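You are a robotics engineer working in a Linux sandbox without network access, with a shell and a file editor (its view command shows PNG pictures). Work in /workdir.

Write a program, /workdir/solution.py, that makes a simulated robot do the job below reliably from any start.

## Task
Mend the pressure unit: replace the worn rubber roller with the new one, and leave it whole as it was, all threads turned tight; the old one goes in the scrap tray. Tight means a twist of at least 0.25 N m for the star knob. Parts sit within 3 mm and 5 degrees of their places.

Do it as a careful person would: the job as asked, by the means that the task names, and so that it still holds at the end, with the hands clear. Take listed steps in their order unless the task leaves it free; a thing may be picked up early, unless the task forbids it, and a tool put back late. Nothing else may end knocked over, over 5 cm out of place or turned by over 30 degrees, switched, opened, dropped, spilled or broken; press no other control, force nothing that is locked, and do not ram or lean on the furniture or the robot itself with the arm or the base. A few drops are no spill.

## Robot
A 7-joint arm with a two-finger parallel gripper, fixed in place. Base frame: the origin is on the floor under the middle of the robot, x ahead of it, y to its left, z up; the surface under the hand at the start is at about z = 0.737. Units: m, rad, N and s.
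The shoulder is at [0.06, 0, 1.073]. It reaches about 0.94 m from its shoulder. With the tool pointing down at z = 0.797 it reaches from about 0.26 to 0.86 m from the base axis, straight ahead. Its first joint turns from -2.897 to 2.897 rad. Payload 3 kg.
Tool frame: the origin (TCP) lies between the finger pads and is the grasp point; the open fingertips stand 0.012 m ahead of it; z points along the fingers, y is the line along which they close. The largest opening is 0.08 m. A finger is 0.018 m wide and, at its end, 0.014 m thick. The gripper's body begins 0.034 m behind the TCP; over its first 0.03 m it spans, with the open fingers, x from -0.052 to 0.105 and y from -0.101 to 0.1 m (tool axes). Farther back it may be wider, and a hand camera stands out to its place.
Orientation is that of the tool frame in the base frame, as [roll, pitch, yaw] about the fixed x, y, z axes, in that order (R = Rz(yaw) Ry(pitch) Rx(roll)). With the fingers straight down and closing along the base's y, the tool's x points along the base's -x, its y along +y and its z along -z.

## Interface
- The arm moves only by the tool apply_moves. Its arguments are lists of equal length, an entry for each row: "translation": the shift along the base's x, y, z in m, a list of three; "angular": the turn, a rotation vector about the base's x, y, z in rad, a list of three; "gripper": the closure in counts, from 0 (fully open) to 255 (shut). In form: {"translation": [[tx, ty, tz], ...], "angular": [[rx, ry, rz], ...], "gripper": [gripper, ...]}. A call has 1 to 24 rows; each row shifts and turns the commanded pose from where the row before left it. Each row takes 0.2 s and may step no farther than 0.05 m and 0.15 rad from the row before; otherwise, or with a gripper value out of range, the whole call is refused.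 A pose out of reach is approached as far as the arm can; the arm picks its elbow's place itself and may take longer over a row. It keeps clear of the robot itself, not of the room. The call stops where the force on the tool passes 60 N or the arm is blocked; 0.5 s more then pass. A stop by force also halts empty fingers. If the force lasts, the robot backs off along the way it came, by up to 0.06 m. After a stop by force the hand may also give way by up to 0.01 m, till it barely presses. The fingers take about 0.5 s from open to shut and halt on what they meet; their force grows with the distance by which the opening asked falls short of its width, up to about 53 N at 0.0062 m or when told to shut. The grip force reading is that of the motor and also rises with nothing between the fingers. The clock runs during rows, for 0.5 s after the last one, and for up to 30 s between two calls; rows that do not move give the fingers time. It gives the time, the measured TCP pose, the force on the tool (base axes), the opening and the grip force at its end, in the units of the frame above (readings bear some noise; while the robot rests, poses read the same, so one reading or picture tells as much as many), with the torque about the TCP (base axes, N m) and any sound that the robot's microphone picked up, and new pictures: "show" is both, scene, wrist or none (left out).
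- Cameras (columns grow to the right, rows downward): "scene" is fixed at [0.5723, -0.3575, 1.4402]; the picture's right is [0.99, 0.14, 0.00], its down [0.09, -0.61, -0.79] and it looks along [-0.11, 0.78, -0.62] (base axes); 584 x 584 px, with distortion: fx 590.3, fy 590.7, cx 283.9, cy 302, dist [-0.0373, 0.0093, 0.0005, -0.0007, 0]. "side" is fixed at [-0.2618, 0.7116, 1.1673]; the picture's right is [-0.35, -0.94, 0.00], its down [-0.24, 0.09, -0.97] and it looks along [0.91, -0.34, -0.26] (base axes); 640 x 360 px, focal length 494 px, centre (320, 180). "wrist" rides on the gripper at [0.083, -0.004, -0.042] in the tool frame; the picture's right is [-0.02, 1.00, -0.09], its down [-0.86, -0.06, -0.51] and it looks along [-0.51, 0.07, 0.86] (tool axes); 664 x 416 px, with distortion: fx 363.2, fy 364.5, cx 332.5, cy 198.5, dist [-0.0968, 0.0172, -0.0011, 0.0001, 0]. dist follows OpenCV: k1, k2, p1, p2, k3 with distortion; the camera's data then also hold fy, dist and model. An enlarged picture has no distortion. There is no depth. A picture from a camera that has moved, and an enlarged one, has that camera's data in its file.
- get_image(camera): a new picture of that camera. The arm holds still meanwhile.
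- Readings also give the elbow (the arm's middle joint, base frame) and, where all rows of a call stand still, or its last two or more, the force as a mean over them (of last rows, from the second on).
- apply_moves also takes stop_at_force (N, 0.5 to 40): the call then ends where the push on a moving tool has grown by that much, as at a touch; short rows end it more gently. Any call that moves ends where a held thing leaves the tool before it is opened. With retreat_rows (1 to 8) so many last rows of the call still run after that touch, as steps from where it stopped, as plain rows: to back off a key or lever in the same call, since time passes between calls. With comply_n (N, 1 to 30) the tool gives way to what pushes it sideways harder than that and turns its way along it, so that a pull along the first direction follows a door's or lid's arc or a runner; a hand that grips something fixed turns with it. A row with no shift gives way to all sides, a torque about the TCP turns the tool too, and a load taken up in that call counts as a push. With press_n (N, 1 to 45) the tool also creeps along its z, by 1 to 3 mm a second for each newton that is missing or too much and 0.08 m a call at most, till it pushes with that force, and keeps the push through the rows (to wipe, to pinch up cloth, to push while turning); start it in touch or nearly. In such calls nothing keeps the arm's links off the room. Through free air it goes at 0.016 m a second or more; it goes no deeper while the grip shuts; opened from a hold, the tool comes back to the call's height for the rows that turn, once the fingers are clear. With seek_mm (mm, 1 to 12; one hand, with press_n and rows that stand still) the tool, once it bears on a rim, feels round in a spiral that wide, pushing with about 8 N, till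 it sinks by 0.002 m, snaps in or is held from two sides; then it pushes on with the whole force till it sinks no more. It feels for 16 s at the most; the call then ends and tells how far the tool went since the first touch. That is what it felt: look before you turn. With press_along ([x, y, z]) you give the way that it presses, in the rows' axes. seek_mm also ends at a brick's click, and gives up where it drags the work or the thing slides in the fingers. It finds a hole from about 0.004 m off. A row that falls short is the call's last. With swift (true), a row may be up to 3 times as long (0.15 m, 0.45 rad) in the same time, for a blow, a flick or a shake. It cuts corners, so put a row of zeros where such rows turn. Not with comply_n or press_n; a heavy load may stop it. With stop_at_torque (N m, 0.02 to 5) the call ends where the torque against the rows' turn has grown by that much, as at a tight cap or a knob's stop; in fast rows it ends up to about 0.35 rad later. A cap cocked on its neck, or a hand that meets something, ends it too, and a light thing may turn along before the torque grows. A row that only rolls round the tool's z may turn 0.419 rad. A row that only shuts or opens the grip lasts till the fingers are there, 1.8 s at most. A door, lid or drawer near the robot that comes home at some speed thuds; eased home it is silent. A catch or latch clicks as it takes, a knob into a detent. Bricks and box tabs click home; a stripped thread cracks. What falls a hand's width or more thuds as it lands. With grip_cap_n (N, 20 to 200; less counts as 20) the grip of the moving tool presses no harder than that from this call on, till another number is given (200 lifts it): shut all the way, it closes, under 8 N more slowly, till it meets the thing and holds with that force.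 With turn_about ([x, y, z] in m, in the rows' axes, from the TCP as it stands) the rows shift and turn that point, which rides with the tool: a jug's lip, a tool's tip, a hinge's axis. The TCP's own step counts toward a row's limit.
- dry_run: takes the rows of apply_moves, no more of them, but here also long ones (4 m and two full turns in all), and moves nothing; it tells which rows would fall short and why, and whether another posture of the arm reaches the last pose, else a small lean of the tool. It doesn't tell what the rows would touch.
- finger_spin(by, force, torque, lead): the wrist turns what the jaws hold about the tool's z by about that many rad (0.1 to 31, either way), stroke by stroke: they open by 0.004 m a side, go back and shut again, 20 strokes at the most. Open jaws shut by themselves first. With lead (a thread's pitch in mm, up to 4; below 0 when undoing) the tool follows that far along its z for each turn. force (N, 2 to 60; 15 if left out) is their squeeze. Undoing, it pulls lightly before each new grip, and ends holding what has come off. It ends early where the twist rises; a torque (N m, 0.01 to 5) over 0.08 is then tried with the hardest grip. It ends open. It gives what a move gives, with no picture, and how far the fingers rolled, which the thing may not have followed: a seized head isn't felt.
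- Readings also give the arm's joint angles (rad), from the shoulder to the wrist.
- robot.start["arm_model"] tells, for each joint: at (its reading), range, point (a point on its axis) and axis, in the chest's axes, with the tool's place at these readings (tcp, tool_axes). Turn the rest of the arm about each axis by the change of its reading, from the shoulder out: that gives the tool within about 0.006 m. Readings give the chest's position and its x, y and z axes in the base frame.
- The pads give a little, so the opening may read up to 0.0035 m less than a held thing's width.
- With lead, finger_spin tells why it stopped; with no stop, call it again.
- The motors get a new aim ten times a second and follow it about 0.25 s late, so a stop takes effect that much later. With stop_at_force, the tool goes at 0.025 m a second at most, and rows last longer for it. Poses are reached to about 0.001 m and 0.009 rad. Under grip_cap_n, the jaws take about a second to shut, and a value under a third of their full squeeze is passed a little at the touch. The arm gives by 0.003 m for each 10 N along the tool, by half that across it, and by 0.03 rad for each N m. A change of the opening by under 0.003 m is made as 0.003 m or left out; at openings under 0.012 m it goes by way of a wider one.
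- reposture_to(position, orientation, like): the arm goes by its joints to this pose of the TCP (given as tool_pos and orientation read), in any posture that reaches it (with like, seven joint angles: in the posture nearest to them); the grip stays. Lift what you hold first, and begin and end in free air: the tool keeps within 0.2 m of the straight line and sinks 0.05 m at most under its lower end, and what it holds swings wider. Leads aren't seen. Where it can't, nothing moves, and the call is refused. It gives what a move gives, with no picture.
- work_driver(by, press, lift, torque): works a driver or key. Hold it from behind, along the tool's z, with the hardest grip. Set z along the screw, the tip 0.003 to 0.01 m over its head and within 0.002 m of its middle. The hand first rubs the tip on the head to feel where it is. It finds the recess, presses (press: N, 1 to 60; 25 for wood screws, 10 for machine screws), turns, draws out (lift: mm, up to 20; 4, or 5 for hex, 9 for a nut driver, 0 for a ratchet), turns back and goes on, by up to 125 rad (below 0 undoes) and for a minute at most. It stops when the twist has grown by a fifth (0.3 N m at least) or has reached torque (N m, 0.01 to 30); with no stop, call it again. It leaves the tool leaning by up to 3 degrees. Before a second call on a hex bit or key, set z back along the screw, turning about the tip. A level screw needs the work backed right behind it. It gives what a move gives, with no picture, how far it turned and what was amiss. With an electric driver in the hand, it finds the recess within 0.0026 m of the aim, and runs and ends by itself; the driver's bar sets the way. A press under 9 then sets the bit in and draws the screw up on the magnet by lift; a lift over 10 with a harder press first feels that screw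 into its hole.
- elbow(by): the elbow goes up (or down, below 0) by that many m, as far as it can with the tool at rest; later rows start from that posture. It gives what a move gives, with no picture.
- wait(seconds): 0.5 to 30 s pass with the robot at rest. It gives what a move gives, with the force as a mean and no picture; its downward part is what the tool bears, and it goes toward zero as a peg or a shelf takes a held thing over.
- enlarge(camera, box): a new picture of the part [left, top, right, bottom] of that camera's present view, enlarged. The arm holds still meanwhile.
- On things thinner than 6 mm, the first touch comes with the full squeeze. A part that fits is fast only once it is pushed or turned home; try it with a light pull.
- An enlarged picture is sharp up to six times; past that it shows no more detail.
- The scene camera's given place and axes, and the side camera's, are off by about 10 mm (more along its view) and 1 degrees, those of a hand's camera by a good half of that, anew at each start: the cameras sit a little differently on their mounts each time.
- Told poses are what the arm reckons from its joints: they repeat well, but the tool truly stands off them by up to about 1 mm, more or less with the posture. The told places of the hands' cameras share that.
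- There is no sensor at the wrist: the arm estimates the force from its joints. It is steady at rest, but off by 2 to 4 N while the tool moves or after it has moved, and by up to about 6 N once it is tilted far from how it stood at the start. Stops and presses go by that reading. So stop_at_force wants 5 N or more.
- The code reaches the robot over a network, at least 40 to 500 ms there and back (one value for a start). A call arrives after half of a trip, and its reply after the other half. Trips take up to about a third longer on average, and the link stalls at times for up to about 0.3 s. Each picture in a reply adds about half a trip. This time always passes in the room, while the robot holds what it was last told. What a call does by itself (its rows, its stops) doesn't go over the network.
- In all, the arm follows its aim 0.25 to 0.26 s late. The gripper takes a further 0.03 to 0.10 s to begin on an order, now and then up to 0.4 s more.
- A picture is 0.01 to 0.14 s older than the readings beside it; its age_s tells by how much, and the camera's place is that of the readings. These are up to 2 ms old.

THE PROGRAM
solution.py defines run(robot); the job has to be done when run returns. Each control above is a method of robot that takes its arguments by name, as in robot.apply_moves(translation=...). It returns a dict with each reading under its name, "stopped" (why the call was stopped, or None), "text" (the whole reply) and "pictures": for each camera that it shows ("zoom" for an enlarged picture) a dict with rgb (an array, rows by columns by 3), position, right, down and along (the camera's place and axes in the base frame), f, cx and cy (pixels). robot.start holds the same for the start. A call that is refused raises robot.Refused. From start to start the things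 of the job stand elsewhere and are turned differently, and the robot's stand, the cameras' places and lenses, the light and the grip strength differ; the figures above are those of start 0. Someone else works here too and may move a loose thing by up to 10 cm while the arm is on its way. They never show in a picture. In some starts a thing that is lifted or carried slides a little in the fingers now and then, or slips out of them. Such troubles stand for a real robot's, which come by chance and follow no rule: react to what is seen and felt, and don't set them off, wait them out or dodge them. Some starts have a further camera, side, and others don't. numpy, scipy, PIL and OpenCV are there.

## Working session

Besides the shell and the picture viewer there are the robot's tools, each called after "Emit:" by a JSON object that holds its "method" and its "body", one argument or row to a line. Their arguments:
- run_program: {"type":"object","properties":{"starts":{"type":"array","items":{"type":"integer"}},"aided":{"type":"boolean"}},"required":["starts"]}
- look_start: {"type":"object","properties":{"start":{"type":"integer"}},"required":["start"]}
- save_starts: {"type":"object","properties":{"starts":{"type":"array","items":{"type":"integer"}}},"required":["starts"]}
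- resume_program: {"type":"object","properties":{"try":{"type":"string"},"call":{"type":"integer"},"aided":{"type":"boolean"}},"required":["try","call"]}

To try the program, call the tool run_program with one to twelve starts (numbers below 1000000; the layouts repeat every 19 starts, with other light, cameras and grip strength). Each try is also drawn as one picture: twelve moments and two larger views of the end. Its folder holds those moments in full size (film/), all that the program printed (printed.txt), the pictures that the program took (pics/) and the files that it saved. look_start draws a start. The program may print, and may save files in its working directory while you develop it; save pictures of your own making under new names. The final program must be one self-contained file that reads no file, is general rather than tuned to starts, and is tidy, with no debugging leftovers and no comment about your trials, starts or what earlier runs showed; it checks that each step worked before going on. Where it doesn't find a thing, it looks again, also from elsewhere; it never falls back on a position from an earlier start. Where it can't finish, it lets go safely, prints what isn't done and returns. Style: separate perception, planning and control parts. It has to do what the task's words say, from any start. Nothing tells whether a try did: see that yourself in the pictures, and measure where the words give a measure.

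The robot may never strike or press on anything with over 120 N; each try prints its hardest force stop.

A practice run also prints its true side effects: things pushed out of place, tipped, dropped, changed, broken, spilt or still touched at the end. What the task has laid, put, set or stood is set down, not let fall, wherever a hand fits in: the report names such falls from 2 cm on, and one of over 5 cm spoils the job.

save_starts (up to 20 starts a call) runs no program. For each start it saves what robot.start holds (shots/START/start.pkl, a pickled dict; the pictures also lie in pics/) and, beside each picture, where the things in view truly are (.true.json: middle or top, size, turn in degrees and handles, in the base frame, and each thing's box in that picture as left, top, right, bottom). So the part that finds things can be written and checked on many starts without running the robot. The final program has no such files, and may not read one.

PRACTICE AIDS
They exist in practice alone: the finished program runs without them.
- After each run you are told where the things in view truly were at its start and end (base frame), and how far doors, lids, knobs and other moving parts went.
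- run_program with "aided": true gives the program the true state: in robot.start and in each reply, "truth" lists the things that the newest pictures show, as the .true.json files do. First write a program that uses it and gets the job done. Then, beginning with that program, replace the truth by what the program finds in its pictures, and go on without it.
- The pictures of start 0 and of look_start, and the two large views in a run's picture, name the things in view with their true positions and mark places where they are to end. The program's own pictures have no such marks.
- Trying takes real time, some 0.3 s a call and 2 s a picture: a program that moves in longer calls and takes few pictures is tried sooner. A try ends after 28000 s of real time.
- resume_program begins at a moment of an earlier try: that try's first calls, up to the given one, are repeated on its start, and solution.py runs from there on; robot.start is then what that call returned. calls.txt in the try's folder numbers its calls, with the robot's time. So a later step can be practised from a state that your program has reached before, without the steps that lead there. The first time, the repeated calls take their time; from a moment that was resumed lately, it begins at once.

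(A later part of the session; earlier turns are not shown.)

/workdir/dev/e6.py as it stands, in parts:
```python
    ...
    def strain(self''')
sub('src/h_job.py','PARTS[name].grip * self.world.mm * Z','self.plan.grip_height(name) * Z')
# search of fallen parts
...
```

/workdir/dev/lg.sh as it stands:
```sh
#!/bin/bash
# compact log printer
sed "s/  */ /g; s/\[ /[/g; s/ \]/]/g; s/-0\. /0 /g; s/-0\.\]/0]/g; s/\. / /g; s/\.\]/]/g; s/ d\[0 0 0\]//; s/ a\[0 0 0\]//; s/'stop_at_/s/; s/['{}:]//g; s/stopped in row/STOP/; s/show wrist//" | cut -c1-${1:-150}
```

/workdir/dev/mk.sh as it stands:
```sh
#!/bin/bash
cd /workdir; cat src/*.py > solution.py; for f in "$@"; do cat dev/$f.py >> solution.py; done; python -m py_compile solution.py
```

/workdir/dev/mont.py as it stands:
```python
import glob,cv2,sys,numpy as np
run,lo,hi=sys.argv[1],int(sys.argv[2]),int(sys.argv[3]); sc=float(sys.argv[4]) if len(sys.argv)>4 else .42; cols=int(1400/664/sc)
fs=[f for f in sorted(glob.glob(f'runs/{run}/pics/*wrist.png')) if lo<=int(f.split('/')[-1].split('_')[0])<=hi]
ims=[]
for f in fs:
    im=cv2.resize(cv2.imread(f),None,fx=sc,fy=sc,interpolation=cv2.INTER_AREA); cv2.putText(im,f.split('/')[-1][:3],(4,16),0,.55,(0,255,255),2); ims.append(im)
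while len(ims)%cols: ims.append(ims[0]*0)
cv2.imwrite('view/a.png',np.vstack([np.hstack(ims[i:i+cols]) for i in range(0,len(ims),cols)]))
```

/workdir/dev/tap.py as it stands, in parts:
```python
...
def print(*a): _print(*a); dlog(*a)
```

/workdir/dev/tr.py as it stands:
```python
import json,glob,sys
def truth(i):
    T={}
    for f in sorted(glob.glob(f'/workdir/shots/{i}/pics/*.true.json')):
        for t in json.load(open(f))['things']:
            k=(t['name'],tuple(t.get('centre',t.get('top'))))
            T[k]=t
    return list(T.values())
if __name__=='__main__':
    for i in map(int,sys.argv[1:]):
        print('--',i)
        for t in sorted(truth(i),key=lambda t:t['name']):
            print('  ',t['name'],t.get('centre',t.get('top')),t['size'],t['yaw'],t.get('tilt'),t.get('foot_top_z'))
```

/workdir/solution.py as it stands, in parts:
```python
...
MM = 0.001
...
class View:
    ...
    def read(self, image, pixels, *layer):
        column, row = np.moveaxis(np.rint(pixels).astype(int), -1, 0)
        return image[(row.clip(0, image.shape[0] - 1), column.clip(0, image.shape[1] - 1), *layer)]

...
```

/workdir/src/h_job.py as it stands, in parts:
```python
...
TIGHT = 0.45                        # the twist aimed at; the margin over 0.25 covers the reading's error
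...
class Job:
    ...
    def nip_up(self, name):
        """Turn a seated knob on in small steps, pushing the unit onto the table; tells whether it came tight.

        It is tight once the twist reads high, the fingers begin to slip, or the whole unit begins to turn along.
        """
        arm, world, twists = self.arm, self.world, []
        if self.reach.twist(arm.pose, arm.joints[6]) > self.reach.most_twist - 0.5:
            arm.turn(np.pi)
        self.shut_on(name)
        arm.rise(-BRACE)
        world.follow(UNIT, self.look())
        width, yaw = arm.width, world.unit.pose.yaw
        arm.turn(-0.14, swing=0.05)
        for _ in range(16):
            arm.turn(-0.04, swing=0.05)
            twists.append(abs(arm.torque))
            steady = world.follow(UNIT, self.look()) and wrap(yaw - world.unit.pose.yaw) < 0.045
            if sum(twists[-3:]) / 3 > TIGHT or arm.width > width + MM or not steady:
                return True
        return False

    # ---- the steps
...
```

```bash
cd /workdir && cat dev/nip.py; cat dev/x1.py | head -60; ls dev; ls runs | tr '\n' ' '
```

```text
import re,glob,sys
for f in sorted(sum((glob.glob(f'/workdir/runs/{r}_*/log.txt') for r in sys.argv[1:]),[])):
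    s='\n'+open(f).read()
    for sec in s.split('\n==')[1:]:
        h=sec.split('\n')[0]
        if 'star knob' not in h or 'refit' not in h: continue
        ev=[]; nip=False; y0=None
        for l in sec.split('\n'):
            m=re.search(r' T(-?[\d.]+) w([\d.]+) q(-?[\d.]+)',l)
            if 'height_on_pin' in l: ev.append('h'+l.split()[-1]); nip=False
            if 'finger_spin' in l:
                nip='twist' in l; ev.append('S'+re.search(r'fingers r=(\S+)',l)[1][:4]+('!' if nip else '')); y0=None
            c=re.search(r'convincing unit (\w+) q(\S+).* y(\S+)',l)
            if nip and c:
                y0=float(c[3]) if y0 is None else y0; ev.append(('' if c[1]=='True' else 'F')+f"({y0-float(c[3]):.1f})")
            if nip and m and re.search(r'a\[.* -(2\.3|8\.) *\]',l): ev.append(m[1].replace('0.','.'))
            if nip and l.startswith('  rel'): ev.append('r'+l.split()[1][:-2])
        print(f.split('/')[-2][9:],' '.join(ev).replace(' (','(').replace('(0.0)','').replace('(-0.0)',''))
def _run(robot):
    run,n=('023_start103',258) if robot.start['tool_pos'][1]<0.56 else ('023_start100',313)
    import glob; n=int([l for l in open(f'/workdir/runs/{run}/log.txt') if '== refit first' in l][0].split()[-3])
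    j=_restore(robot,run,f'state{n}.pkl',n); a=j.arm
    for k in KNOBS: j.persist(j.refit,k)
_pic0=Arm.picture
def _pic1(a):
    p=_pic0(a); T=_S['truth']; b=[t['yaw'] for t in T if 'base' in t['name'] or 'guard' in t['name']]; K=[t for t in T if 'knob' in t['name'] and norm(a.pose.p-t['centre'])<0.03]
    if b and K: dlog('  rel',K[0]['yaw']-b[-1],b[-1])
    return p
Arm.picture=_pic1
collar.py
creep.py
d.py
drop.py
e1.py
e2.py
e3.py
e4.py
e5.py
e6.py
e7.py
ed.py
knobs.py
lg.sh
lib0.py
m1.py
m2.py
mk.sh
mont.py
nip.py
pulls.py
res.py
resume.py
sv.py
t1.py
t10.py
t11.py
t12.py
t13.py
t14.py
t15.py
t16.py
t17.py
t2.py
t20.py
t21.py
t22.py
t23.py
t24.py
t3.py
t4.py
t5.py
t6.py
t7.py
t8.py
t9.py
tap.py
tr.py
turns.py
x1.py
xlib.py
002_start0 003_start0 004_start0 005_start0 006_start0 007_start0 008_start0 009_start0 010_start1 010_start10 010_start2 010_start5 010_start7 010_start9 011_start1 012_start1 013_start1 013_start12 013_start2 013_start3 013_start4 013_start5 013_start6 013_start9 014_start19 014_start21 014_start23 014_start26 014_start27 014_start29 014_start30 014_start32 014_start33 014_start34 015_start23 016_start33 017_start33 018_start34 019_start11 019_start13 019_start14 019_start16 019_start17 019_start18 019_start22 019_start8 020_start8 021_start8 022_start17 023_start100 023_start101 023_start102 023_start103 023_start104 023_start105 023_start106 023_start107 023_start108 023_start109 024_start100 025_start100 026_start100 027_start107 029_start100 030_start103 030_start107 030_start110 030_start111 030_start112 030_start113 030_start114 030_start115 030_start116 030_start117 031_start103 031_start107 031_start110 031_start112 031_start113 032_start107 033_start107 034_start107 035_start107 037_start107 038_start107 039_start107 039_start118 039_start119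 039_start120 039_start121 039_start122 039_start123 039_start125 039_start195 039_start238 040_start304 040_start305 040_start306 040_start307 040_start308 040_start309 040_start310 040_start311 040_start312 040_start313 
```

```bash
cd /workdir && grep -n "finger_spin" runs/039_start107/log.txt | dev/lg.sh 260 | tail -4; awk '/finger_spin/{n=NR} {a[NR]=$0} END{for(i=n;i<n+40;i++)print a[i]}' runs/039_start107/log.txt | dev/lg.sh 170
```

```text
590 #423 t931 n0 d[0] a[0] g0 by 12.566370614359172, lead 1.1888626039106431, torque 0.18 -> p[244.7 699.2 842.1] y-180.0 F[-0.1 0 0.5] T-0.1 w54.2 q1.34 finger_spin fingers r=12.566 e-1
602 #431 t988 n0 d[0] a[0] g0 by 12.566370614359172, lead 1.1888626039106431, torque 0.18 -> p[244.4 699.2 841.9] y179.8 F[-0.7 -0.6 1.2] T0.13 w54.5 q1.35 finger_spin fingers r=12.566 e-1
616 #441 t1045 n0 d[0] a[0] g0 by 12.566370614359172, lead 1.1888626039106431, torque 0.18 -> p[243.3 698.9 839.6] y179.6 F[0.1 -0.8 0.1] T-0.08 w54.5 q1.36 finger_spin fingers r=12.566 e-1
629 #450 t1074 n0 d[0] a[0] g0 by 12.566370614359172, lead 1.1888626039106431, torque 0.18 -> p[243.7 699.5 839] y-40.2 F[-0.2 -0.7 0.1] T0.0 w54.5 q-0.89 the twist at the wrist rose to the torque asked for finger_spin fingers r=1.501 e-7
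 #450 t1074 n0 d[0] a[0] g0 by 12.566370614359172, lead 1.1888626039106431, torque 0.18 -> p[243.7 699.5 839] y-40.2 F[-0.2 -0.7 0.1] T0.0 w54.5 q-0.89 the twist at the w
 #451 t1075 n2 g255 -> p[243.7 699.4 839] y-40.1 F[1.4 2.2 0.2] T-0.32 w34.8 q-0.89 e-7
 #452 t1076 n1 d[0 0 -6] g255 -> p[243.9 700.3 839.2] y-40.1 F[0.1 -0.5 4] T-0.27 w34.8 q-0.89 e-7
 #453 t1077 n1 g255  -> p[244.2 700.6 839.2] y-40.1 F[1.6 2.9 6.1] T-0.29 w34.8 q-0.89 e-7
 v56 
 * convincing unit True q0.59 c1.00 [150.5 695.9 732.4] y2.49 t0.0 s0.951
 #454 t1078 n3 a[0 0 -8] g255 -> p[244.1 700.2 839.1] y-47.8 F[-2.6 -5.4 9.7] T-0.02 w34.8 q-0.76 e-7
 #455 t1079 n1 a[0 0 -2.3] g255 -> p[244.1 700.4 839] y-49.7 F[-0.9 -0.8 6] T-0.47 w34.8 q-0.73 e-7
 #456 t1080 n1 g255  -> p[244.1 700.6 838.9] y-50.0 F[-1 -0.6 4.7] T-0.39 w34.8 q-0.73 e-7
 v57 
 * convincing unit True q0.60 c1.00 [150.6 696.6 732.6] y2.09 t0.0 s0.951
 #457 t1081 n1 a[0 0 -2.3] g255 -> p[244.1 700 838.8] y-52.1 F[-1.7 0.4 5] T-0.27 w34.8 q-0.70 e-6
 #458 t1082 n1 g255  -> p[244 700.1 838.8] y-52.6 F[-0.6 0.3 4.9] T-0.49 w34.8 q-0.69 e-6
 v58 
 * convincing unit True q0.66 c1.00 [151.5 696.1 733.1] y1.84 t0.0 s0.951
 #459 t1083 n1 a[0 0 -2.3] g255 -> p[243.7 699.8 838.7] y-54.2 F[0 0 4] T-0.42 w34.8 q-0.66 e-6
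 #460 t1083 n1 g255  -> p[243.6 700 838.7] y-54.7 F[3.5 0.5 9.1] T0.31 w34.8 q-0.65 e-6
 v59 
 * convincing unit True q0.63 c1.00 [151 696.6 732.8] y1.57 t0.0 s0.951
 #461 t1084 n1 a[0 0 -2.3] g255 -> p[243.2 699.4 838.4] y-56.7 F[2 1 8.8] T0.42 w34.8 q-0.62 e-6
 #462 t1085 n1 g255  -> p[243.3 700 838.4] y-57.2 F[0.6 -4.3 11.8] T0.42 w34.8 q-0.61 e-6
 v60 
 * convincing unit True q0.61 c1.00 [151 697.2 732.7] y1.11 t0.0 s0.951
 #463 t1086 n1 a[0 0 -2.3] g255 -> p[243.4 700.3 838.3] y-58.3 F[-1 -4.7 10.2] T0.59 w34.8 q-0.59 e-6
 #464 t1087 n1 g255  -> p[243.5 700.2 838.2] y-59.0 F[1.1 0.1 8.9] T0.29 w34.5 q-0.58 e-6
 v61 
 * convincing unit True q0.63 c1.00 [150.7 698 732.9] y0.65 t0.0 s0.951
 #465 t1089 n3 d[0 0 5.2] g103 -> p[244 699.3 838.8] y-59.6 F[0.3 -1.3 -1.5] T-0.23 w47.6 q-0.57 e-6
 #466 t1090 n2 d[0 0 40] g103 -> p[243.4 699.3 878.7] y-59.7 F[0.2 -1.4 -0.5] T-0.3 w47.6 q-0.58 e-6
 #467 t1092 n7 d[0.2 -0.5 5.4] a[0.1 -0.2 -45] g103 -> p[243.6 698.9 883.7] y-104.7 F[0.1 -1.8 0] T-0.15 w47.6 q0.14 e-4
 #468 t1092 n1 g103  -> p[243.5 698.9 883.8] y-104.5 F[-0.1 -1.8 0] T-0.2 w47.6 q0.14 e-4
 v62 
 * convincing unit True q0.75 c1.00 [150.3 698.2 732.3] y0.54 t0.0 s0.951
 * convincing second star knob True q0.90 c0.84 [243.4 699.1 815.4] y9.44 t0.0 s0.951
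 * height_on_pin second star knob 0.06
== scrap worn roller call 468 t 1092
 #469 t1096 n10 d[227.6 -32.4 -62.8] a[0 0 -16.9] g103 -> p[471.1 666.4 821.1] y-121.4 F[-0.8 -1.4 0.7] T-0.14 w47.6 q0.07 e-2
 #470 t1096 n1 g103  -> p[470.8 666.2 820.7] y-121.4 F[-0.4 -1.5 0.5] T0.02 w47.6 q0.07 e-2
 v63 
 * convincing worn roller True q0.85 c0.87 [483.9 686.9 736.9] y63.13 t0.0 s0.951
```

```bash
cd /workdir && python dev/nip.py 024 025 026 029 039 | sed 's/h[-0-9.]* S12.5 //g' | cut -c1-260
```

```text
100 h0.54 S8.22! r-30 .28 .24 r-38(1.1) .39 r-40(1.8) .36 r-41(3.0)(3.3) h-1.09
100 h1.25 S8.39! r132 .22 .39 r123(1.0) .43 r122(1.6) .24 r121(3.6)(3.5) h-0.71
107 h-0.11 S1.51! .47 .22(0.2) .37(0.5) .41(0.7) .77(1.7)(1.6) h-0.36
107 h0.29 S1.50! -.02 -.47(0.4) -.27(0.7) -.42(0.9) .42(1.4) .59(1.8)(2.0) h0.06
118 h0.68 S5.69! .01 .19 .4 .34 .32 .45(0.1) .37(0.1) .58(0.1)(0.1) h-0.27
118 h0.6 S5.84! .44 .28(-0.1) .58(-0.1) .55(-0.1)(-0.5) h-0.98
119 h0.77 S8.83! .38 .5 -.13 .72 .22(0.1) .11 .56 .8 h-0.96
119 h1.45 S8.67! .24 .69 .45(0.1) .73(0.3) h-0.38
120 h0.82 S7.47! .57 .53(0.3) .51(0.4) .52(0.5)(0.4) h-0.81
120 hNone hNone h2.91 S7.64! .59 .47 .63(0.1) -.07(0.2) .79(0.6)(0.5) h-0.88
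121 h2.03 S11.8! .09 .49 .46(0.1) .09(0.1) .58(-0.4) .11(-0.4) .36(-0.3) .09(-0.3) .24(-0.3) .81(-0.3) .4(-0.4)(0.4) h-0.42
121 h1.93 S11.7! -.12 .37 -.13(-0.1) .36(-0.1) .61(-0.1) .41(-0.1)(-0.2) h-0.64
122 h0.72 S6.12! -.01 .31 .37 .36 .56 .53(0.1)(0.3) h-1.34
122 h0.25 S6.47! .32 .45(0.1) .37(0.1) .33(0.1) .28 .47(-0.1) .52 .5(-0.1) h-0.81
123 h1.53 S11.7! .34 .57(0.1) .6(0.1) .75(0.1)(0.1) h-0.53
123 h2.13 S11.7! .37 -.13(0.4) .27(0.5) -.23(0.5) .17(0.5) .52(0.5) .01(0.5) .6(0.6) .17(0.5) .79(0.4)(0.2) h-0.38
125 h0.58 S5.58! .21 .43(0.1) .41(0.2) .6(0.2)(0.3) h-0.41
125 h-0.27 S5.58! .02 .42 .12 .73 .44(0.1) .2(0.2)(0.2) h-1.14
195 h-0.05 S8.83! .62 .43(-0.3) .84(-0.3) .08(-0.3) .82(-0.3) h-1.69
195 h-0.06 S9.00! .19 .28(0.5) .75(0.5) .79(0.6)(0.3) h-1.26
238 h0.98 S8.5! .01 .72(0.1) .49(0.2) .3(0.2)(0.1) h-0.04
238 h1.53 S8.22! .72 .65 .79(-0.1)(-0.2) h-0.15
```

```bash
cd /workdir && cp solution.py dev/final_040.py && python - <<'E'
p='src/h_job.py'; s=open(p).read()
old="""            if sum(twists[-3:]) / 3 > TIGHT or arm.width > width + MM or not steady:
                return True
"""
new="""            if sum(twists[-3:]) / 3 > TIGHT or arm.width > width + MM or not steady:
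                print(f"The {name} is turned tight; the twist read {np.mean(twists[-3:]):.2f} N m.")
                return True
"""
assert s.count(old)==1
open(p,'w').write(s.replace(old,new))
E
dev/mk.sh && diff solution.py dev/final_040.py
```

```text
1726d1725
<                 print(f"The {name} is turned tight; the twist read {np.mean(twists[-3:]):.2f} N m.")
```

Emit:
{"method": "run_program", "body": {
  "starts": [314,315,316,317,318,319,320,321,322,330]
}}

```text
start 314: the program ran to its end; ended at 1135 s after 408 calls; force stops 0; side effects: none; picture: runs/041_start314/film.png
truly, at the start (base frame, m): new roller middle [0.462, 0.602, 0.748], turned -124.0 degrees; steel roller middle [0.269, 0.714, 0.773], turned -14.0 degrees; steel roller middle [0.312, 0.703, 0.773], turned -14.0 degrees; bridge plate middle [0.262, 0.715, 0.803], turned -14.0 degrees; finger guard middle [0.262, 0.715, 0.803], turned -14.0 degrees; star knob middle [0.174, 0.737, 0.825], turned -14.0 degrees; star knob middle [0.35, 0.694, 0.827], turned -160.0 degrees; worn rubber roller middle [0.215, 0.727, 0.766], turned -14.0 degrees; scrap top [0.587, 0.674, 0.735], turned -24.0 degrees; roller base middle [0.262, 0.715, 0.777], turned -14.0 degrees
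truly, at the end (base frame, m): new roller middle [0.215, 0.728, 0.766], turned 115.0 degrees; steel roller middle [0.269, 0.715, 0.773], turned -14.0 degrees; steel roller middle [0.312, 0.704, 0.773], turned -14.0 degrees; bridge plate middle [0.262, 0.717, 0.803], turned -14.0 degrees; finger guard middle [0.262, 0.717, 0.803], turned -14.0 degrees; star knob middle [0.174, 0.738, 0.825], turned -124.0 degrees; star knob middle [0.35, 0.695, 0.825], turned -32.0 degrees; worn rubber roller middle [0.593, 0.677, 0.752], turned 36.0 degrees; scrap top [0.588, 0.675, 0.735], turned -24.0 degrees; scrap tray middle [0.588, 0.675, 0.745], turned -24.0 degrees; roller base middle [0.262, 0.717, 0.777], turned -14.0 degrees; roller leaflet middle [0.402, 0.94, 0.864], turned -7.0 degrees
The new roller isn't seen where it was; looking for it.
The first star knob is turned tight; the twist read 0.47 N m.
The second star knob is turned tight; the twist read 0.48 N m.
The unit is mended.

start 315: the program ran to its end; ended at 997 s after 417 calls; force stops 0; side effects: none; picture: runs/041_start315/film.png
truly, at the start (base frame, m): new roller middle [0.184, -0.463, 0.756], turned -77.0 degrees; steel roller middle [0.37, -0.437, 0.781], turned -123.0 degrees; steel roller middle [0.346, -0.475, 0.781], turned -123.0 degrees; bridge plate middle [0.374, -0.431, 0.812], turned -123.0 degrees; finger guard middle [0.374, -0.431, 0.812], turned -123.0 degrees; star knob middle [0.424, -0.353, 0.834], turned -123.0 degrees; star knob middle [0.325, -0.508, 0.834], turned 34.0 degrees; worn rubber roller middle [0.401, -0.39, 0.774], turned -123.0 degrees; scrap top [0.17, -0.665, 0.743], turned -132.0 degrees; scrap tray middle [0.17, -0.665, 0.754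], turned -132.0 degrees
truly, at the end (base frame, m): new roller middle [0.398, -0.392, 0.774], turned -124.0 degrees; steel roller middle [0.366, -0.438, 0.781], turned -124.0 degrees; steel roller middle [0.341, -0.476, 0.781], turned -124.0 degrees; bridge plate middle [0.37, -0.432, 0.812], turned -124.0 degrees; finger guard middle [0.371, -0.432, 0.812], turned -124.0 degrees; star knob middle [0.422, -0.356, 0.834], turned -65.0 degrees; star knob middle [0.319, -0.508, 0.834], turned -145.0 degrees; worn rubber roller middle [0.181, -0.676, 0.76], turned -87.0 degrees; scrap top [0.17, -0.665, 0.743], turned -132.0 degrees; scrap tray middle [0.17, -0.665, 0.754], turned -132.0 degrees; roller base middle [0.37, -0.432, 0.785], turned -124.0 degrees
The first star knob is turned tight; the twist read 0.58 N m.
The second star knob is turned tight; the twist read 0.47 N m.
The unit is mended.

start 316: the program ran to its end; ended at 1126 s after 460 calls; force stops 0; side effects: none; picture: runs/041_start316/film.png
truly, at the start (base frame, m): new roller middle [0.357, 0.59, 0.751], turned 162.0 degrees; brass collar middle [0.103, 0.69, 0.794], turned 6.0 degrees; steel roller middle [0.16, 0.696, 0.776], turned 6.0 degrees; steel roller middle [0.205, 0.701, 0.776], turned 6.0 degrees; bridge plate middle [0.152, 0.696, 0.808], turned 6.0 degrees; finger guard middle [0.152, 0.696, 0.808], turned 6.0 degrees; star knob middle [0.059, 0.686, 0.831], turned 125.0 degrees; star knob middle [0.245, 0.706, 0.83], turned 6.0 degrees; worn rubber roller middle [0.103, 0.69, 0.769], turned 6.0 degrees; scrap top [0.481, 0.695, 0.737], turned 3.0 degrees
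truly, at the end (base frame, m): new roller middle [0.103, 0.691, 0.769], turned 117.0 degrees; brass collar middle [0.103, 0.691, 0.794], turned 6.0 degrees; steel roller middle [0.16, 0.697, 0.776], turned 6.0 degrees; steel roller middle [0.205, 0.702, 0.776], turned 6.0 degrees; bridge plate middle [0.152, 0.697, 0.807], turned 6.0 degrees; finger guard middle [0.151, 0.697, 0.807], turned 6.0 degrees; star knob middle [0.059, 0.687, 0.83], turned -49.0 degrees; star knob middle [0.245, 0.706, 0.83], turned 82.0 degrees; worn rubber roller middle [0.483, 0.689, 0.755], turned 63.0 degrees; scrap top [0.482, 0.695, 0.737], turned 3.0 degrees; scrap tray middle [0.482, 0.695, 0.748], turned 3.0 degrees; roller base middle [0.152, 0.696, 0.781], turned 6.0 degrees
The first star knob is turned tight; the twist read 0.48 N m.
The second star knob is turned tight; the twist read 0.56 N m.
The unit is mended.

start 317: the program ran to its end; ended at 1115 s after 500 calls; force stops 0; side effects: none; picture: runs/041_start317/film.png
truly, at the start (base frame, m): new roller middle [0.602, 0.315, 0.757], turned -103.0 degrees; steel roller middle [0.474, 0.51, 0.782], turned -58.0 degrees; steel roller middle [0.498, 0.472, 0.782], turned -58.0 degrees; bridge plate middle [0.47, 0.517, 0.813], turned -58.0 degrees; finger guard middle [0.47, 0.517, 0.813], turned -58.0 degrees; star knob middle [0.42, 0.596, 0.837], turned -145.0 degrees; star knob middle [0.519, 0.438, 0.836], turned 47.0 degrees; worn rubber roller middle [0.444, 0.559, 0.775], turned -58.0 degrees; scrap top [0.735, 0.255, 0.743], turned -58.0 degrees
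truly, at the end (base frame, m): new roller middle [0.443, 0.558, 0.775], turned 122.0 degrees; brass collar middle [0.444, 0.558, 0.8], turned -74.0 degrees; steel roller middle [0.473, 0.509, 0.782], turned -59.0 degrees; steel roller middle [0.496, 0.47, 0.782], turned -59.0 degrees; bridge plate middle [0.469, 0.516, 0.813], turned -59.0 degrees; finger guard middle [0.469, 0.516, 0.813], turned -60.0 degrees; star knob middle [0.421, 0.596, 0.836], turned 94.0 degrees; star knob middle [0.517, 0.435, 0.836], turned 70.0 degrees; worn rubber roller middle [0.747, 0.262, 0.761], turned 17.0 degrees; scrap top [0.736, 0.255, 0.743], turned -58.0 degrees; scrap tray middle [0.736, 0.255, 0.755], turned -58.0 degrees; roller base middle [0.469, 0.516, 0.787], turned -59.0 degrees
Trying again, as the second star knob slipped out of the fingers.
Trying again, as the bridge plate slipped out of the fingers.
The new roller isn't seen where it was; looking for it.
The first star knob is turned tight; the twist read 0.62 N m.
The second star knob is turned tight; the twist read 0.55 N m.
The unit is mended.

start 318: the program ran to its end; ended at 426 s after 221 calls; force stops 0; side effects: none; picture: runs/041_start318/film.png
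truly, at the start (base frame, m): new roller middle [0.272, 0.6, 0.753], turned -86.0 degrees; brass collar middle [0.06, 0.696, 0.796], turned 14.0 degrees; steel roller middle [0.115, 0.709, 0.778], turned 14.0 degrees; steel roller middle [0.159, 0.72, 0.778], turned 14.0 degrees; bridge plate middle [0.108, 0.708, 0.809], turned 14.0 degrees; finger guard middle [0.108, 0.708, 0.809], turned 14.0 degrees; star knob middle [0.018, 0.686, 0.831], turned 14.0 degrees; star knob middle [0.198, 0.73, 0.834], turned -41.0 degrees; worn rubber roller middle [0.06, 0.696, 0.771], turned 14.0 degrees; scrap top [0.413, 0.7, 0.74], turned -163.0 degrees; roller base middle [0.108, 0.708, 0.783], turned 14.0 degrees
truly, at the end (base frame, m): new roller middle [0.272, 0.6, 0.753], turned -86.0 degrees; brass collar middle [0.06, 0.696, 0.796], turned 14.0 degrees; steel roller middle [0.115, 0.71, 0.778], turned 14.0 degrees; steel roller middle [0.159, 0.72, 0.778], turned 14.0 degrees; bridge plate middle [0.129, 0.629, 0.741], turned 6.0 degrees; finger guard middle [0.005, 0.539, 0.744], turned 14.0 degrees; star knob middle [-0.064, 0.647, 0.749], turned 99.0 degrees; star knob middle [0.175, 0.602, 0.749], turned 58.0 degrees; worn rubber roller middle [0.06, 0.696, 0.771], turned 14.0 degrees; scrap top [0.413, 0.7, 0.74], turned -163.0 degrees; roller base middle [0.108, 0.707, 0.783], turned 14.0 degrees; roller leaflet middle [0.19, 0.925, 0.868], turned -12.0 degrees; scrap tray middle [0.413, 0.7, 0.751], turned -163.0 degrees
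Trying again, as the bridge plate slipped out of the fingers.
Trying again, as the hand has no room at the bridge plate.
Trying again, as the bridge plate is hemmed in.
Trying again, as the hand has no room at the bridge plate.
Trying again, as the bridge plate is hemmed in.
Giving up, as the hand has no room at the bridge plate. Not done: take off the bridge plate; take off the collar; put the worn roller in the scrap tray; fit the new roller; fit the collar; fit the bridge plate; fit the finger guard; fit the first star knob; fit the second star knob; see that the worn roller is still in the scrap tray.

start 319: the program ran to its end; ended at 1153 s after 457 calls; force stops 0; side effects: none; picture: runs/041_start319/film.png
truly, at the start (base frame, m): new roller middle [0.732, 0.25, 0.756], turned -48.0 degrees; brass collar middle [0.509, 0.398, 0.801], turned -36.0 degrees; steel roller middle [0.557, 0.362, 0.782], turned -36.0 degrees; steel roller middle [0.595, 0.334, 0.782], turned -36.0 degrees; bridge plate middle [0.55, 0.367, 0.815], turned -36.0 degrees; finger guard middle [0.55, 0.367, 0.815], turned -36.0 degrees; star knob middle [0.472, 0.425, 0.838], turned -36.0 degrees; star knob middle [0.629, 0.309, 0.839], turned 102.0 degrees; worn rubber roller middle [0.509, 0.398, 0.775], turned -36.0 degrees; scrap top [0.807, 0.093, 0.742], turned -50.0 degrees; roller base middle [0.55, 0.367, 0.787], turned -36.0 degrees
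truly, at the end (base frame, m): new roller middle [0.511, 0.404, 0.775], turned -78.0 degrees; steel roller middle [0.559, 0.368, 0.782], turned -37.0 degrees; steel roller middle [0.597, 0.339, 0.782], turned -37.0 degrees; bridge plate middle [0.553, 0.373, 0.815], turned -37.0 degrees; finger guard middle [0.554, 0.373, 0.815], turned -37.0 degrees; star knob middle [0.475, 0.431, 0.838], turned 29.0 degrees; star knob middle [0.631, 0.314, 0.838], turned 169.0 degrees; worn rubber roller middle [0.799, 0.085, 0.761], turned -5.0 degrees; scrap top [0.807, 0.093, 0.742], turned -50.0 degrees; scrap tray middle [0.807, 0.093, 0.753], turned -50.0 degrees; roller leaflet middle [0.851, 0.487, 0.87], turned -50.0 degrees; roller base middle [0.553, 0.373, 0.787], turned -37.0 degrees
The first star knob is turned tight; the twist read 0.55 N m.
The second star knob is turned tight; the twist read 0.55 N m.
The unit is mended.

start 320: the program ran to its end; ended at 1374 s after 485 calls; force stops 0; side effects: none; picture: runs/041_start320/film.png
truly, at the start (base frame, m): new roller middle [0.399, 0.7, 0.769], turned -122.0 degrees; steel roller middle [0.197, 0.619, 0.795], turned -5.0 degrees; steel roller middle [0.244, 0.614, 0.795], turned -5.0 degrees; bridge plate middle [0.189, 0.62, 0.828], turned -5.0 degrees; finger guard middle [0.189, 0.62, 0.828], turned -5.0 degrees; star knob middle [0.092, 0.629, 0.851], turned -5.0 degrees; star knob middle [0.286, 0.61, 0.852], turned -139.0 degrees; worn rubber roller middle [0.137, 0.625, 0.788], turned -5.0 degrees; scrap top [0.519, 0.599, 0.754], turned 11.0 degrees
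truly, at the end (base frame, m): new roller middle [0.138, 0.624, 0.788], turned 178.0 degrees; steel roller middle [0.197, 0.618, 0.795], turned -6.0 degrees; steel roller middle [0.245, 0.613, 0.795], turned -6.0 degrees; bridge plate middle [0.189, 0.619, 0.828], turned -6.0 degrees; finger guard middle [0.19, 0.618, 0.828], turned -6.0 degrees; star knob middle [0.092, 0.629, 0.851], turned 6.0 degrees; star knob middle [0.286, 0.609, 0.851], turned 86.0 degrees; worn rubber roller middle [0.519, 0.6, 0.773], turned 41.0 degrees; scrap top [0.519, 0.599, 0.754], turned 11.0 degrees; scrap tray middle [0.519, 0.599, 0.765], turned 11.0 degrees; roller base middle [0.189, 0.619, 0.8], turned -6.0 degrees
Trying again, as the bridge plate slipped out of the fingers.
The first star knob clings to a finger; setting it back and rocking it free.
The first star knob is turned tight; the twist read 0.54 N m.
The second star knob is turned tight; the twist read 0.61 N m.
The unit is mended.

start 321: the program ran to its end; ended at 1190 s after 455 calls; force stops 0; side effects: none; picture: runs/041_start321/film.png
truly, at the start (base frame, m): new roller middle [0.318, 0.647, 0.764], turned 25.0 degrees; steel roller middle [0.087, 0.679, 0.79], turned 6.0 degrees; steel roller middle [0.133, 0.684, 0.79], turned 6.0 degrees; bridge plate middle [0.08, 0.678, 0.821], turned 6.0 degrees; finger guard middle [0.08, 0.678, 0.821], turned 6.0 degrees; star knob middle [-0.014, 0.668, 0.846], turned 69.0 degrees; star knob middle [0.174, 0.688, 0.844], turned 6.0 degrees; worn rubber roller middle [0.03, 0.672, 0.783], turned 6.0 degrees; scrap top [0.443, 0.699, 0.75], turned -11.0 degrees
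truly, at the end (base frame, m): new roller middle [0.028, 0.68, 0.783], turned -5.0 degrees; steel roller middle [0.085, 0.686, 0.79], turned 6.0 degrees; steel roller middle [0.131, 0.69, 0.79], turned 6.0 degrees; bridge plate middle [0.078, 0.685, 0.821], turned 6.0 degrees; finger guard middle [0.078, 0.685, 0.821], turned 6.0 degrees; star knob middle [-0.016, 0.676, 0.844], turned 69.0 degrees; star knob middle [0.172, 0.695, 0.844], turned 6.0 degrees; worn rubber roller middle [0.443, 0.691, 0.769], turned 49.0 degrees; scrap top [0.444, 0.7, 0.75], turned -11.0 degrees; scrap tray middle [0.444, 0.7, 0.762], turned -11.0 degrees; roller base middle [0.078, 0.685, 0.794], turned 6.0 degrees
The first star knob is turned tight; the twist read 0.51 N m.
The second star knob is turned tight; the twist read 0.49 N m.
The unit is mended.

start 322: the program ran to its end; ended at 1042 s after 463 calls; force stops 0; side effects: none; picture: runs/041_start322/film.png
truly, at the start (base frame, m): new roller middle [0.343, 0.453, 0.755], turned -148.0 degrees; steel roller middle [0.171, 0.524, 0.78], turned 8.0 degrees; steel roller middle [0.216, 0.53, 0.78], turned 8.0 degrees; bridge plate middle [0.164, 0.523, 0.81], turned 8.0 degrees; finger guard middle [0.164, 0.523, 0.81], turned 8.0 degrees; star knob middle [0.073, 0.511, 0.834], turned 71.0 degrees; star knob middle [0.255, 0.535, 0.834], turned 103.0 degrees; worn rubber roller middle [0.116, 0.517, 0.773], turned 8.0 degrees; scrap top [0.518, 0.498, 0.742], turned 7.0 degrees; roller base middle [0.164, 0.523, 0.784], turned 8.0 degrees
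truly, at the end (base frame, m): new roller middle [0.116, 0.519, 0.773], turned 168.0 degrees; steel roller middle [0.171, 0.527, 0.78], turned 8.0 degrees; steel roller middle [0.215, 0.533, 0.78], turned 8.0 degrees; bridge plate middle [0.164, 0.526, 0.81], turned 8.0 degrees; finger guard middle [0.164, 0.526, 0.81], turned 8.0 degrees; star knob middle [0.073, 0.513, 0.832], turned 78.0 degrees; star knob middle [0.254, 0.539, 0.832], turned 119.0 degrees; worn rubber roller middle [0.52, 0.501, 0.76], turned 37.0 degrees; scrap top [0.519, 0.499, 0.742], turned 7.0 degrees; scrap tray middle [0.519, 0.499, 0.754], turned 7.0 degrees; roller base middle [0.164, 0.526, 0.784], turned 8.0 degrees
The first star knob is turned tight; the twist read 0.53 N m.
The second star knob is turned tight; the twist read 0.48 N m.
The unit is mended.

start 330: the program ran to its end; ended at 1031 s after 454 calls; force stops 0; side effects: none; picture: runs/041_start330/film.png
truly, at the start (base frame, m): new roller middle [0.713, 0.338, 0.752], turned -115.0 degrees; steel roller middle [0.474, 0.426, 0.777], turned -36.0 degrees; steel roller middle [0.512, 0.399, 0.777], turned -36.0 degrees; bridge plate middle [0.468, 0.43, 0.809], turned -36.0 degrees; finger guard middle [0.468, 0.43, 0.809], turned -36.0 degrees; star knob middle [0.391, 0.486, 0.833], turned 91.0 degrees; star knob middle [0.546, 0.375, 0.832], turned -36.0 degrees; worn rubber roller middle [0.427, 0.46, 0.77], turned -36.0 degrees; scrap top [0.725, 0.173, 0.737], turned -45.0 degrees; roller base middle [0.468, 0.43, 0.782], turned -36.0 degrees
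truly, at the end (base frame, m): new roller middle [0.426, 0.46, 0.77], turned -176.0 degrees; steel roller middle [0.474, 0.426, 0.777], turned -36.0 degrees; steel roller middle [0.511, 0.398, 0.777], turned -36.0 degrees; bridge plate middle [0.468, 0.43, 0.809], turned -36.0 degrees; finger guard middle [0.468, 0.43, 0.809], turned -36.0 degrees; star knob middle [0.39, 0.486, 0.832], turned 24.0 degrees; star knob middle [0.545, 0.374, 0.832], turned 135.0 degrees; worn rubber roller middle [0.726, 0.173, 0.756], turned 15.0 degrees; scrap top [0.726, 0.173, 0.737], turned -45.0 degrees; scrap tray middle [0.726, 0.173, 0.748], turned -45.0 degrees; roller base middle [0.467, 0.43, 0.782], turned -36.0 degrees
The first star knob is turned tight; the twist read 0.48 N m.
The second star knob is turned tight; the twist read 0.46 N m.
The unit is mended.
```

```bash
cd /workdir && cp solution.py dev/final_041.py; python dev/mont.py 041_start318 170 221 .5
```

```text
(no output)
```

View /workdir/view/a.png

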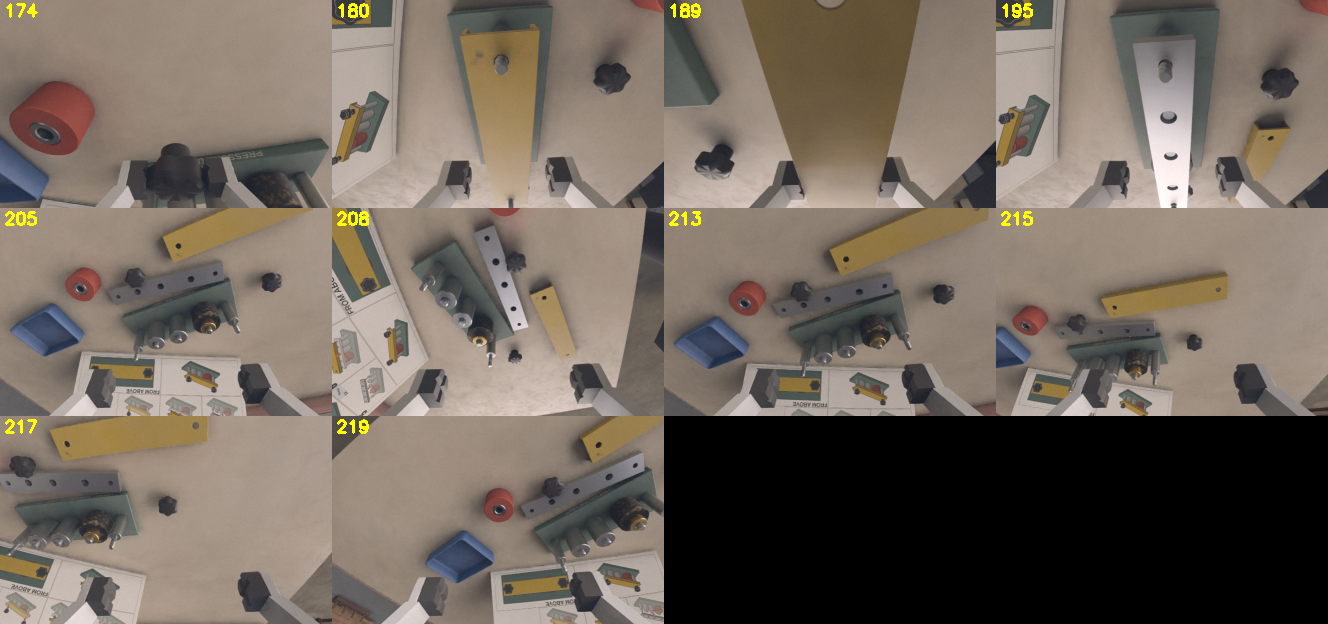

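```bash
cd /workdir && cat dev/xlib.py dev/drop.py dev/d.py | cut -c1-260
```

```text
# ---- experiment harness
def _restore(robot,run,f,n):
    s0=_pk.load(open('/workdir/shots/0/start.pkl','rb'))
    robot.start={**s0,**robot.start,'pictures':s0['pictures']}
    j=Job(robot); D=f'/workdir/runs/{run}/'
    st=_pk.load(open(D+f,'rb')); w=j.world; w.table,w.axle,w.fitted=st['table'],st['axle'],st['fitted']; _S['n']=n
    for n,b in st['things'].items():
        sh=PARTS[n].shape if n in PARTS else unit_shape(w.axle,w.fitted) if n==UNIT else leaflet_shape() if n==LEAFLET else tray_shape(*(b[3][:2]/MM))
        w.things[n]=Body(sh,Pose(b[0],b[1]),b[2])
    j.mount=Pose(*st['mount']); j.arm.opening=st['opening']; _S['pic']=8
    for k in(7,6,0):
        s=_pk.load(open(D+f'v{k:03d}.pkl','rb')); v=View({**s['pic'],'rgb':cv2.imdecode(s['pic']['rgb'],1)},j.mount); w.note_bare(v)
    j.table_tone=v.middle_tone; j.hand.camera=Pose(*s['tool']).inverse()@v.pose
    return j
def _tr(*names): return [(t['name'][:8],t['centre'],t.get('tilt'),t.get('turn')) for t in _S['truth'] if any(n in t['name'] for n in names)]

# ---- emulated drops for practice
_RATE=0.006
_get=Tap.__getattr__
def _getd(s,name):
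    call=_get(s,name)
    if name!='apply_moves': return call
    if 'rng' not in _S:
        _S['rng']=np.random.default_rng(int(s.start['pictures']['wrist']['rgb'].sum())); _S['on']=_S['rng'].random()<0.5; print('drops',_S['on'])
    def g(**kw):
        j=_S['job']; T=np.array(kw['translation'])
        if _S['on'] and j.hand.holds and j.arm.opening==0 and 'press_n' not in kw and _S.get("drops",0)<3:
            hit=np.flatnonzero((np.linalg.norm(T,axis=1)>0.002)&(_S['rng'].random(len(T))<_RATE))
            if len(hit):
                k=int(hit[0]); n=min(k+2,len(T)); _S['drops']=_S.get('drops',0)+1
                o=int(255*(1-(j.arm.width+0.006)/0.08))
                r=call(**{**kw,'translation':kw['translation'][:n],'angular':kw['angular'][:n],'gripper':[255]*k+[o]*(n-k)})
                dlog('DROP',j.hand.holds,j.world.unit.pose.inward(j.held.middle)*1000)
                r=call(translation=[[0,0,0.01]]*3+[[0,0,0]]*2,angular=[[0,0,0]]*5,gripper=[o]*3+[255]*2)
                return {**r,'stopped':'emulated slip'}
        return call(**kw)
    return g
Tap.__getattr__=_getd
import glob,pickle,sys,time,json
sys.path.insert(0,'/workdir/dev')
exec(compile(''.join(open(f).read() for f in sorted(glob.glob('/workdir/src/*.py'))),'/workdir/build.py','exec'))
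open('/workdir/build.py','w').write(''.join(open(f).read() for f in sorted(glob.glob('/workdir/src/*.py'))))
from PIL import Image
from tr import truth
np.set_printoptions(precision=2,suppress=True,linewidth=200)
def draw(v,bodies,k=1,text=''):
    im=cv2.resize(v.rgb,None,fx=k,fy=k,interpolation=cv2.INTER_CUBIC if k>=1 else cv2.INTER_AREA)
    for b in bodies:
        P,px,n=v.outline(b,[o for o in bodies if o is not b])
        for p in px:
            q=np.round((p+0.5)*k-0.5).astype(int); cv2.circle(im,tuple(q.tolist()),int(k>=1),(255,0,255),-1)
    cv2.putText(im,text,(3,12),0,0.45,(0,255,255),1)
    return im
def grid(ims,cols,out='/workdir/view/a.png'):
    h=max(i.shape[0] for i in ims); w=max(i.shape[1] for i in ims)
    W=np.zeros((h*((len(ims)+cols-1)//cols),w*cols,3),np.uint8)
    for j,i in enumerate(ims): W[h*(j//cols):h*(j//cols)+i.shape[0],w*(j%cols):w*(j%cols)+i.shape[1]]=i
    Image.fromarray(W).save(out)
def start(i): return pickle.load(open(f'/workdir/shots/{i}/start.pkl','rb'))
def load(run,k):
    st=pickle.load(open(glob.glob(f'/workdir/runs/{run}/v{k:03d}.pkl')[0],'rb'))
    w=World(); w.table,w.axle,w.fitted=st['table'],st['axle'],st['fitted']
    def B(n,b):
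        sh=PARTS[n].shape if n in PARTS else unit_shape(w.axle,w.fitted) if n==UNIT else leaflet_shape() if n==LEAFLET else tray_shape(*(b[3][:2]/MM))
        return Body(sh,Pose(b[0],b[1]),b[2])
    w.things={n:B(n,b) for n,b in st['things'].items()}
    pic={**st['pic'],'rgb':cv2.imdecode(st['pic']['rgb'],1)}; tool=Pose(*st['tool'])
    v=View(pic,Pose(*st['mount']),[Body(finger_shape(round(st['width']/MM)),tool)])
    v.tool,v.world,v.st=tool,w,st; v.holds=st['holds']; v.load=v.held=None
    if st['load']: v.load=B(st['holds'],st['load']); v.held=v.load.at(tool@v.load.pose)
    return v
```

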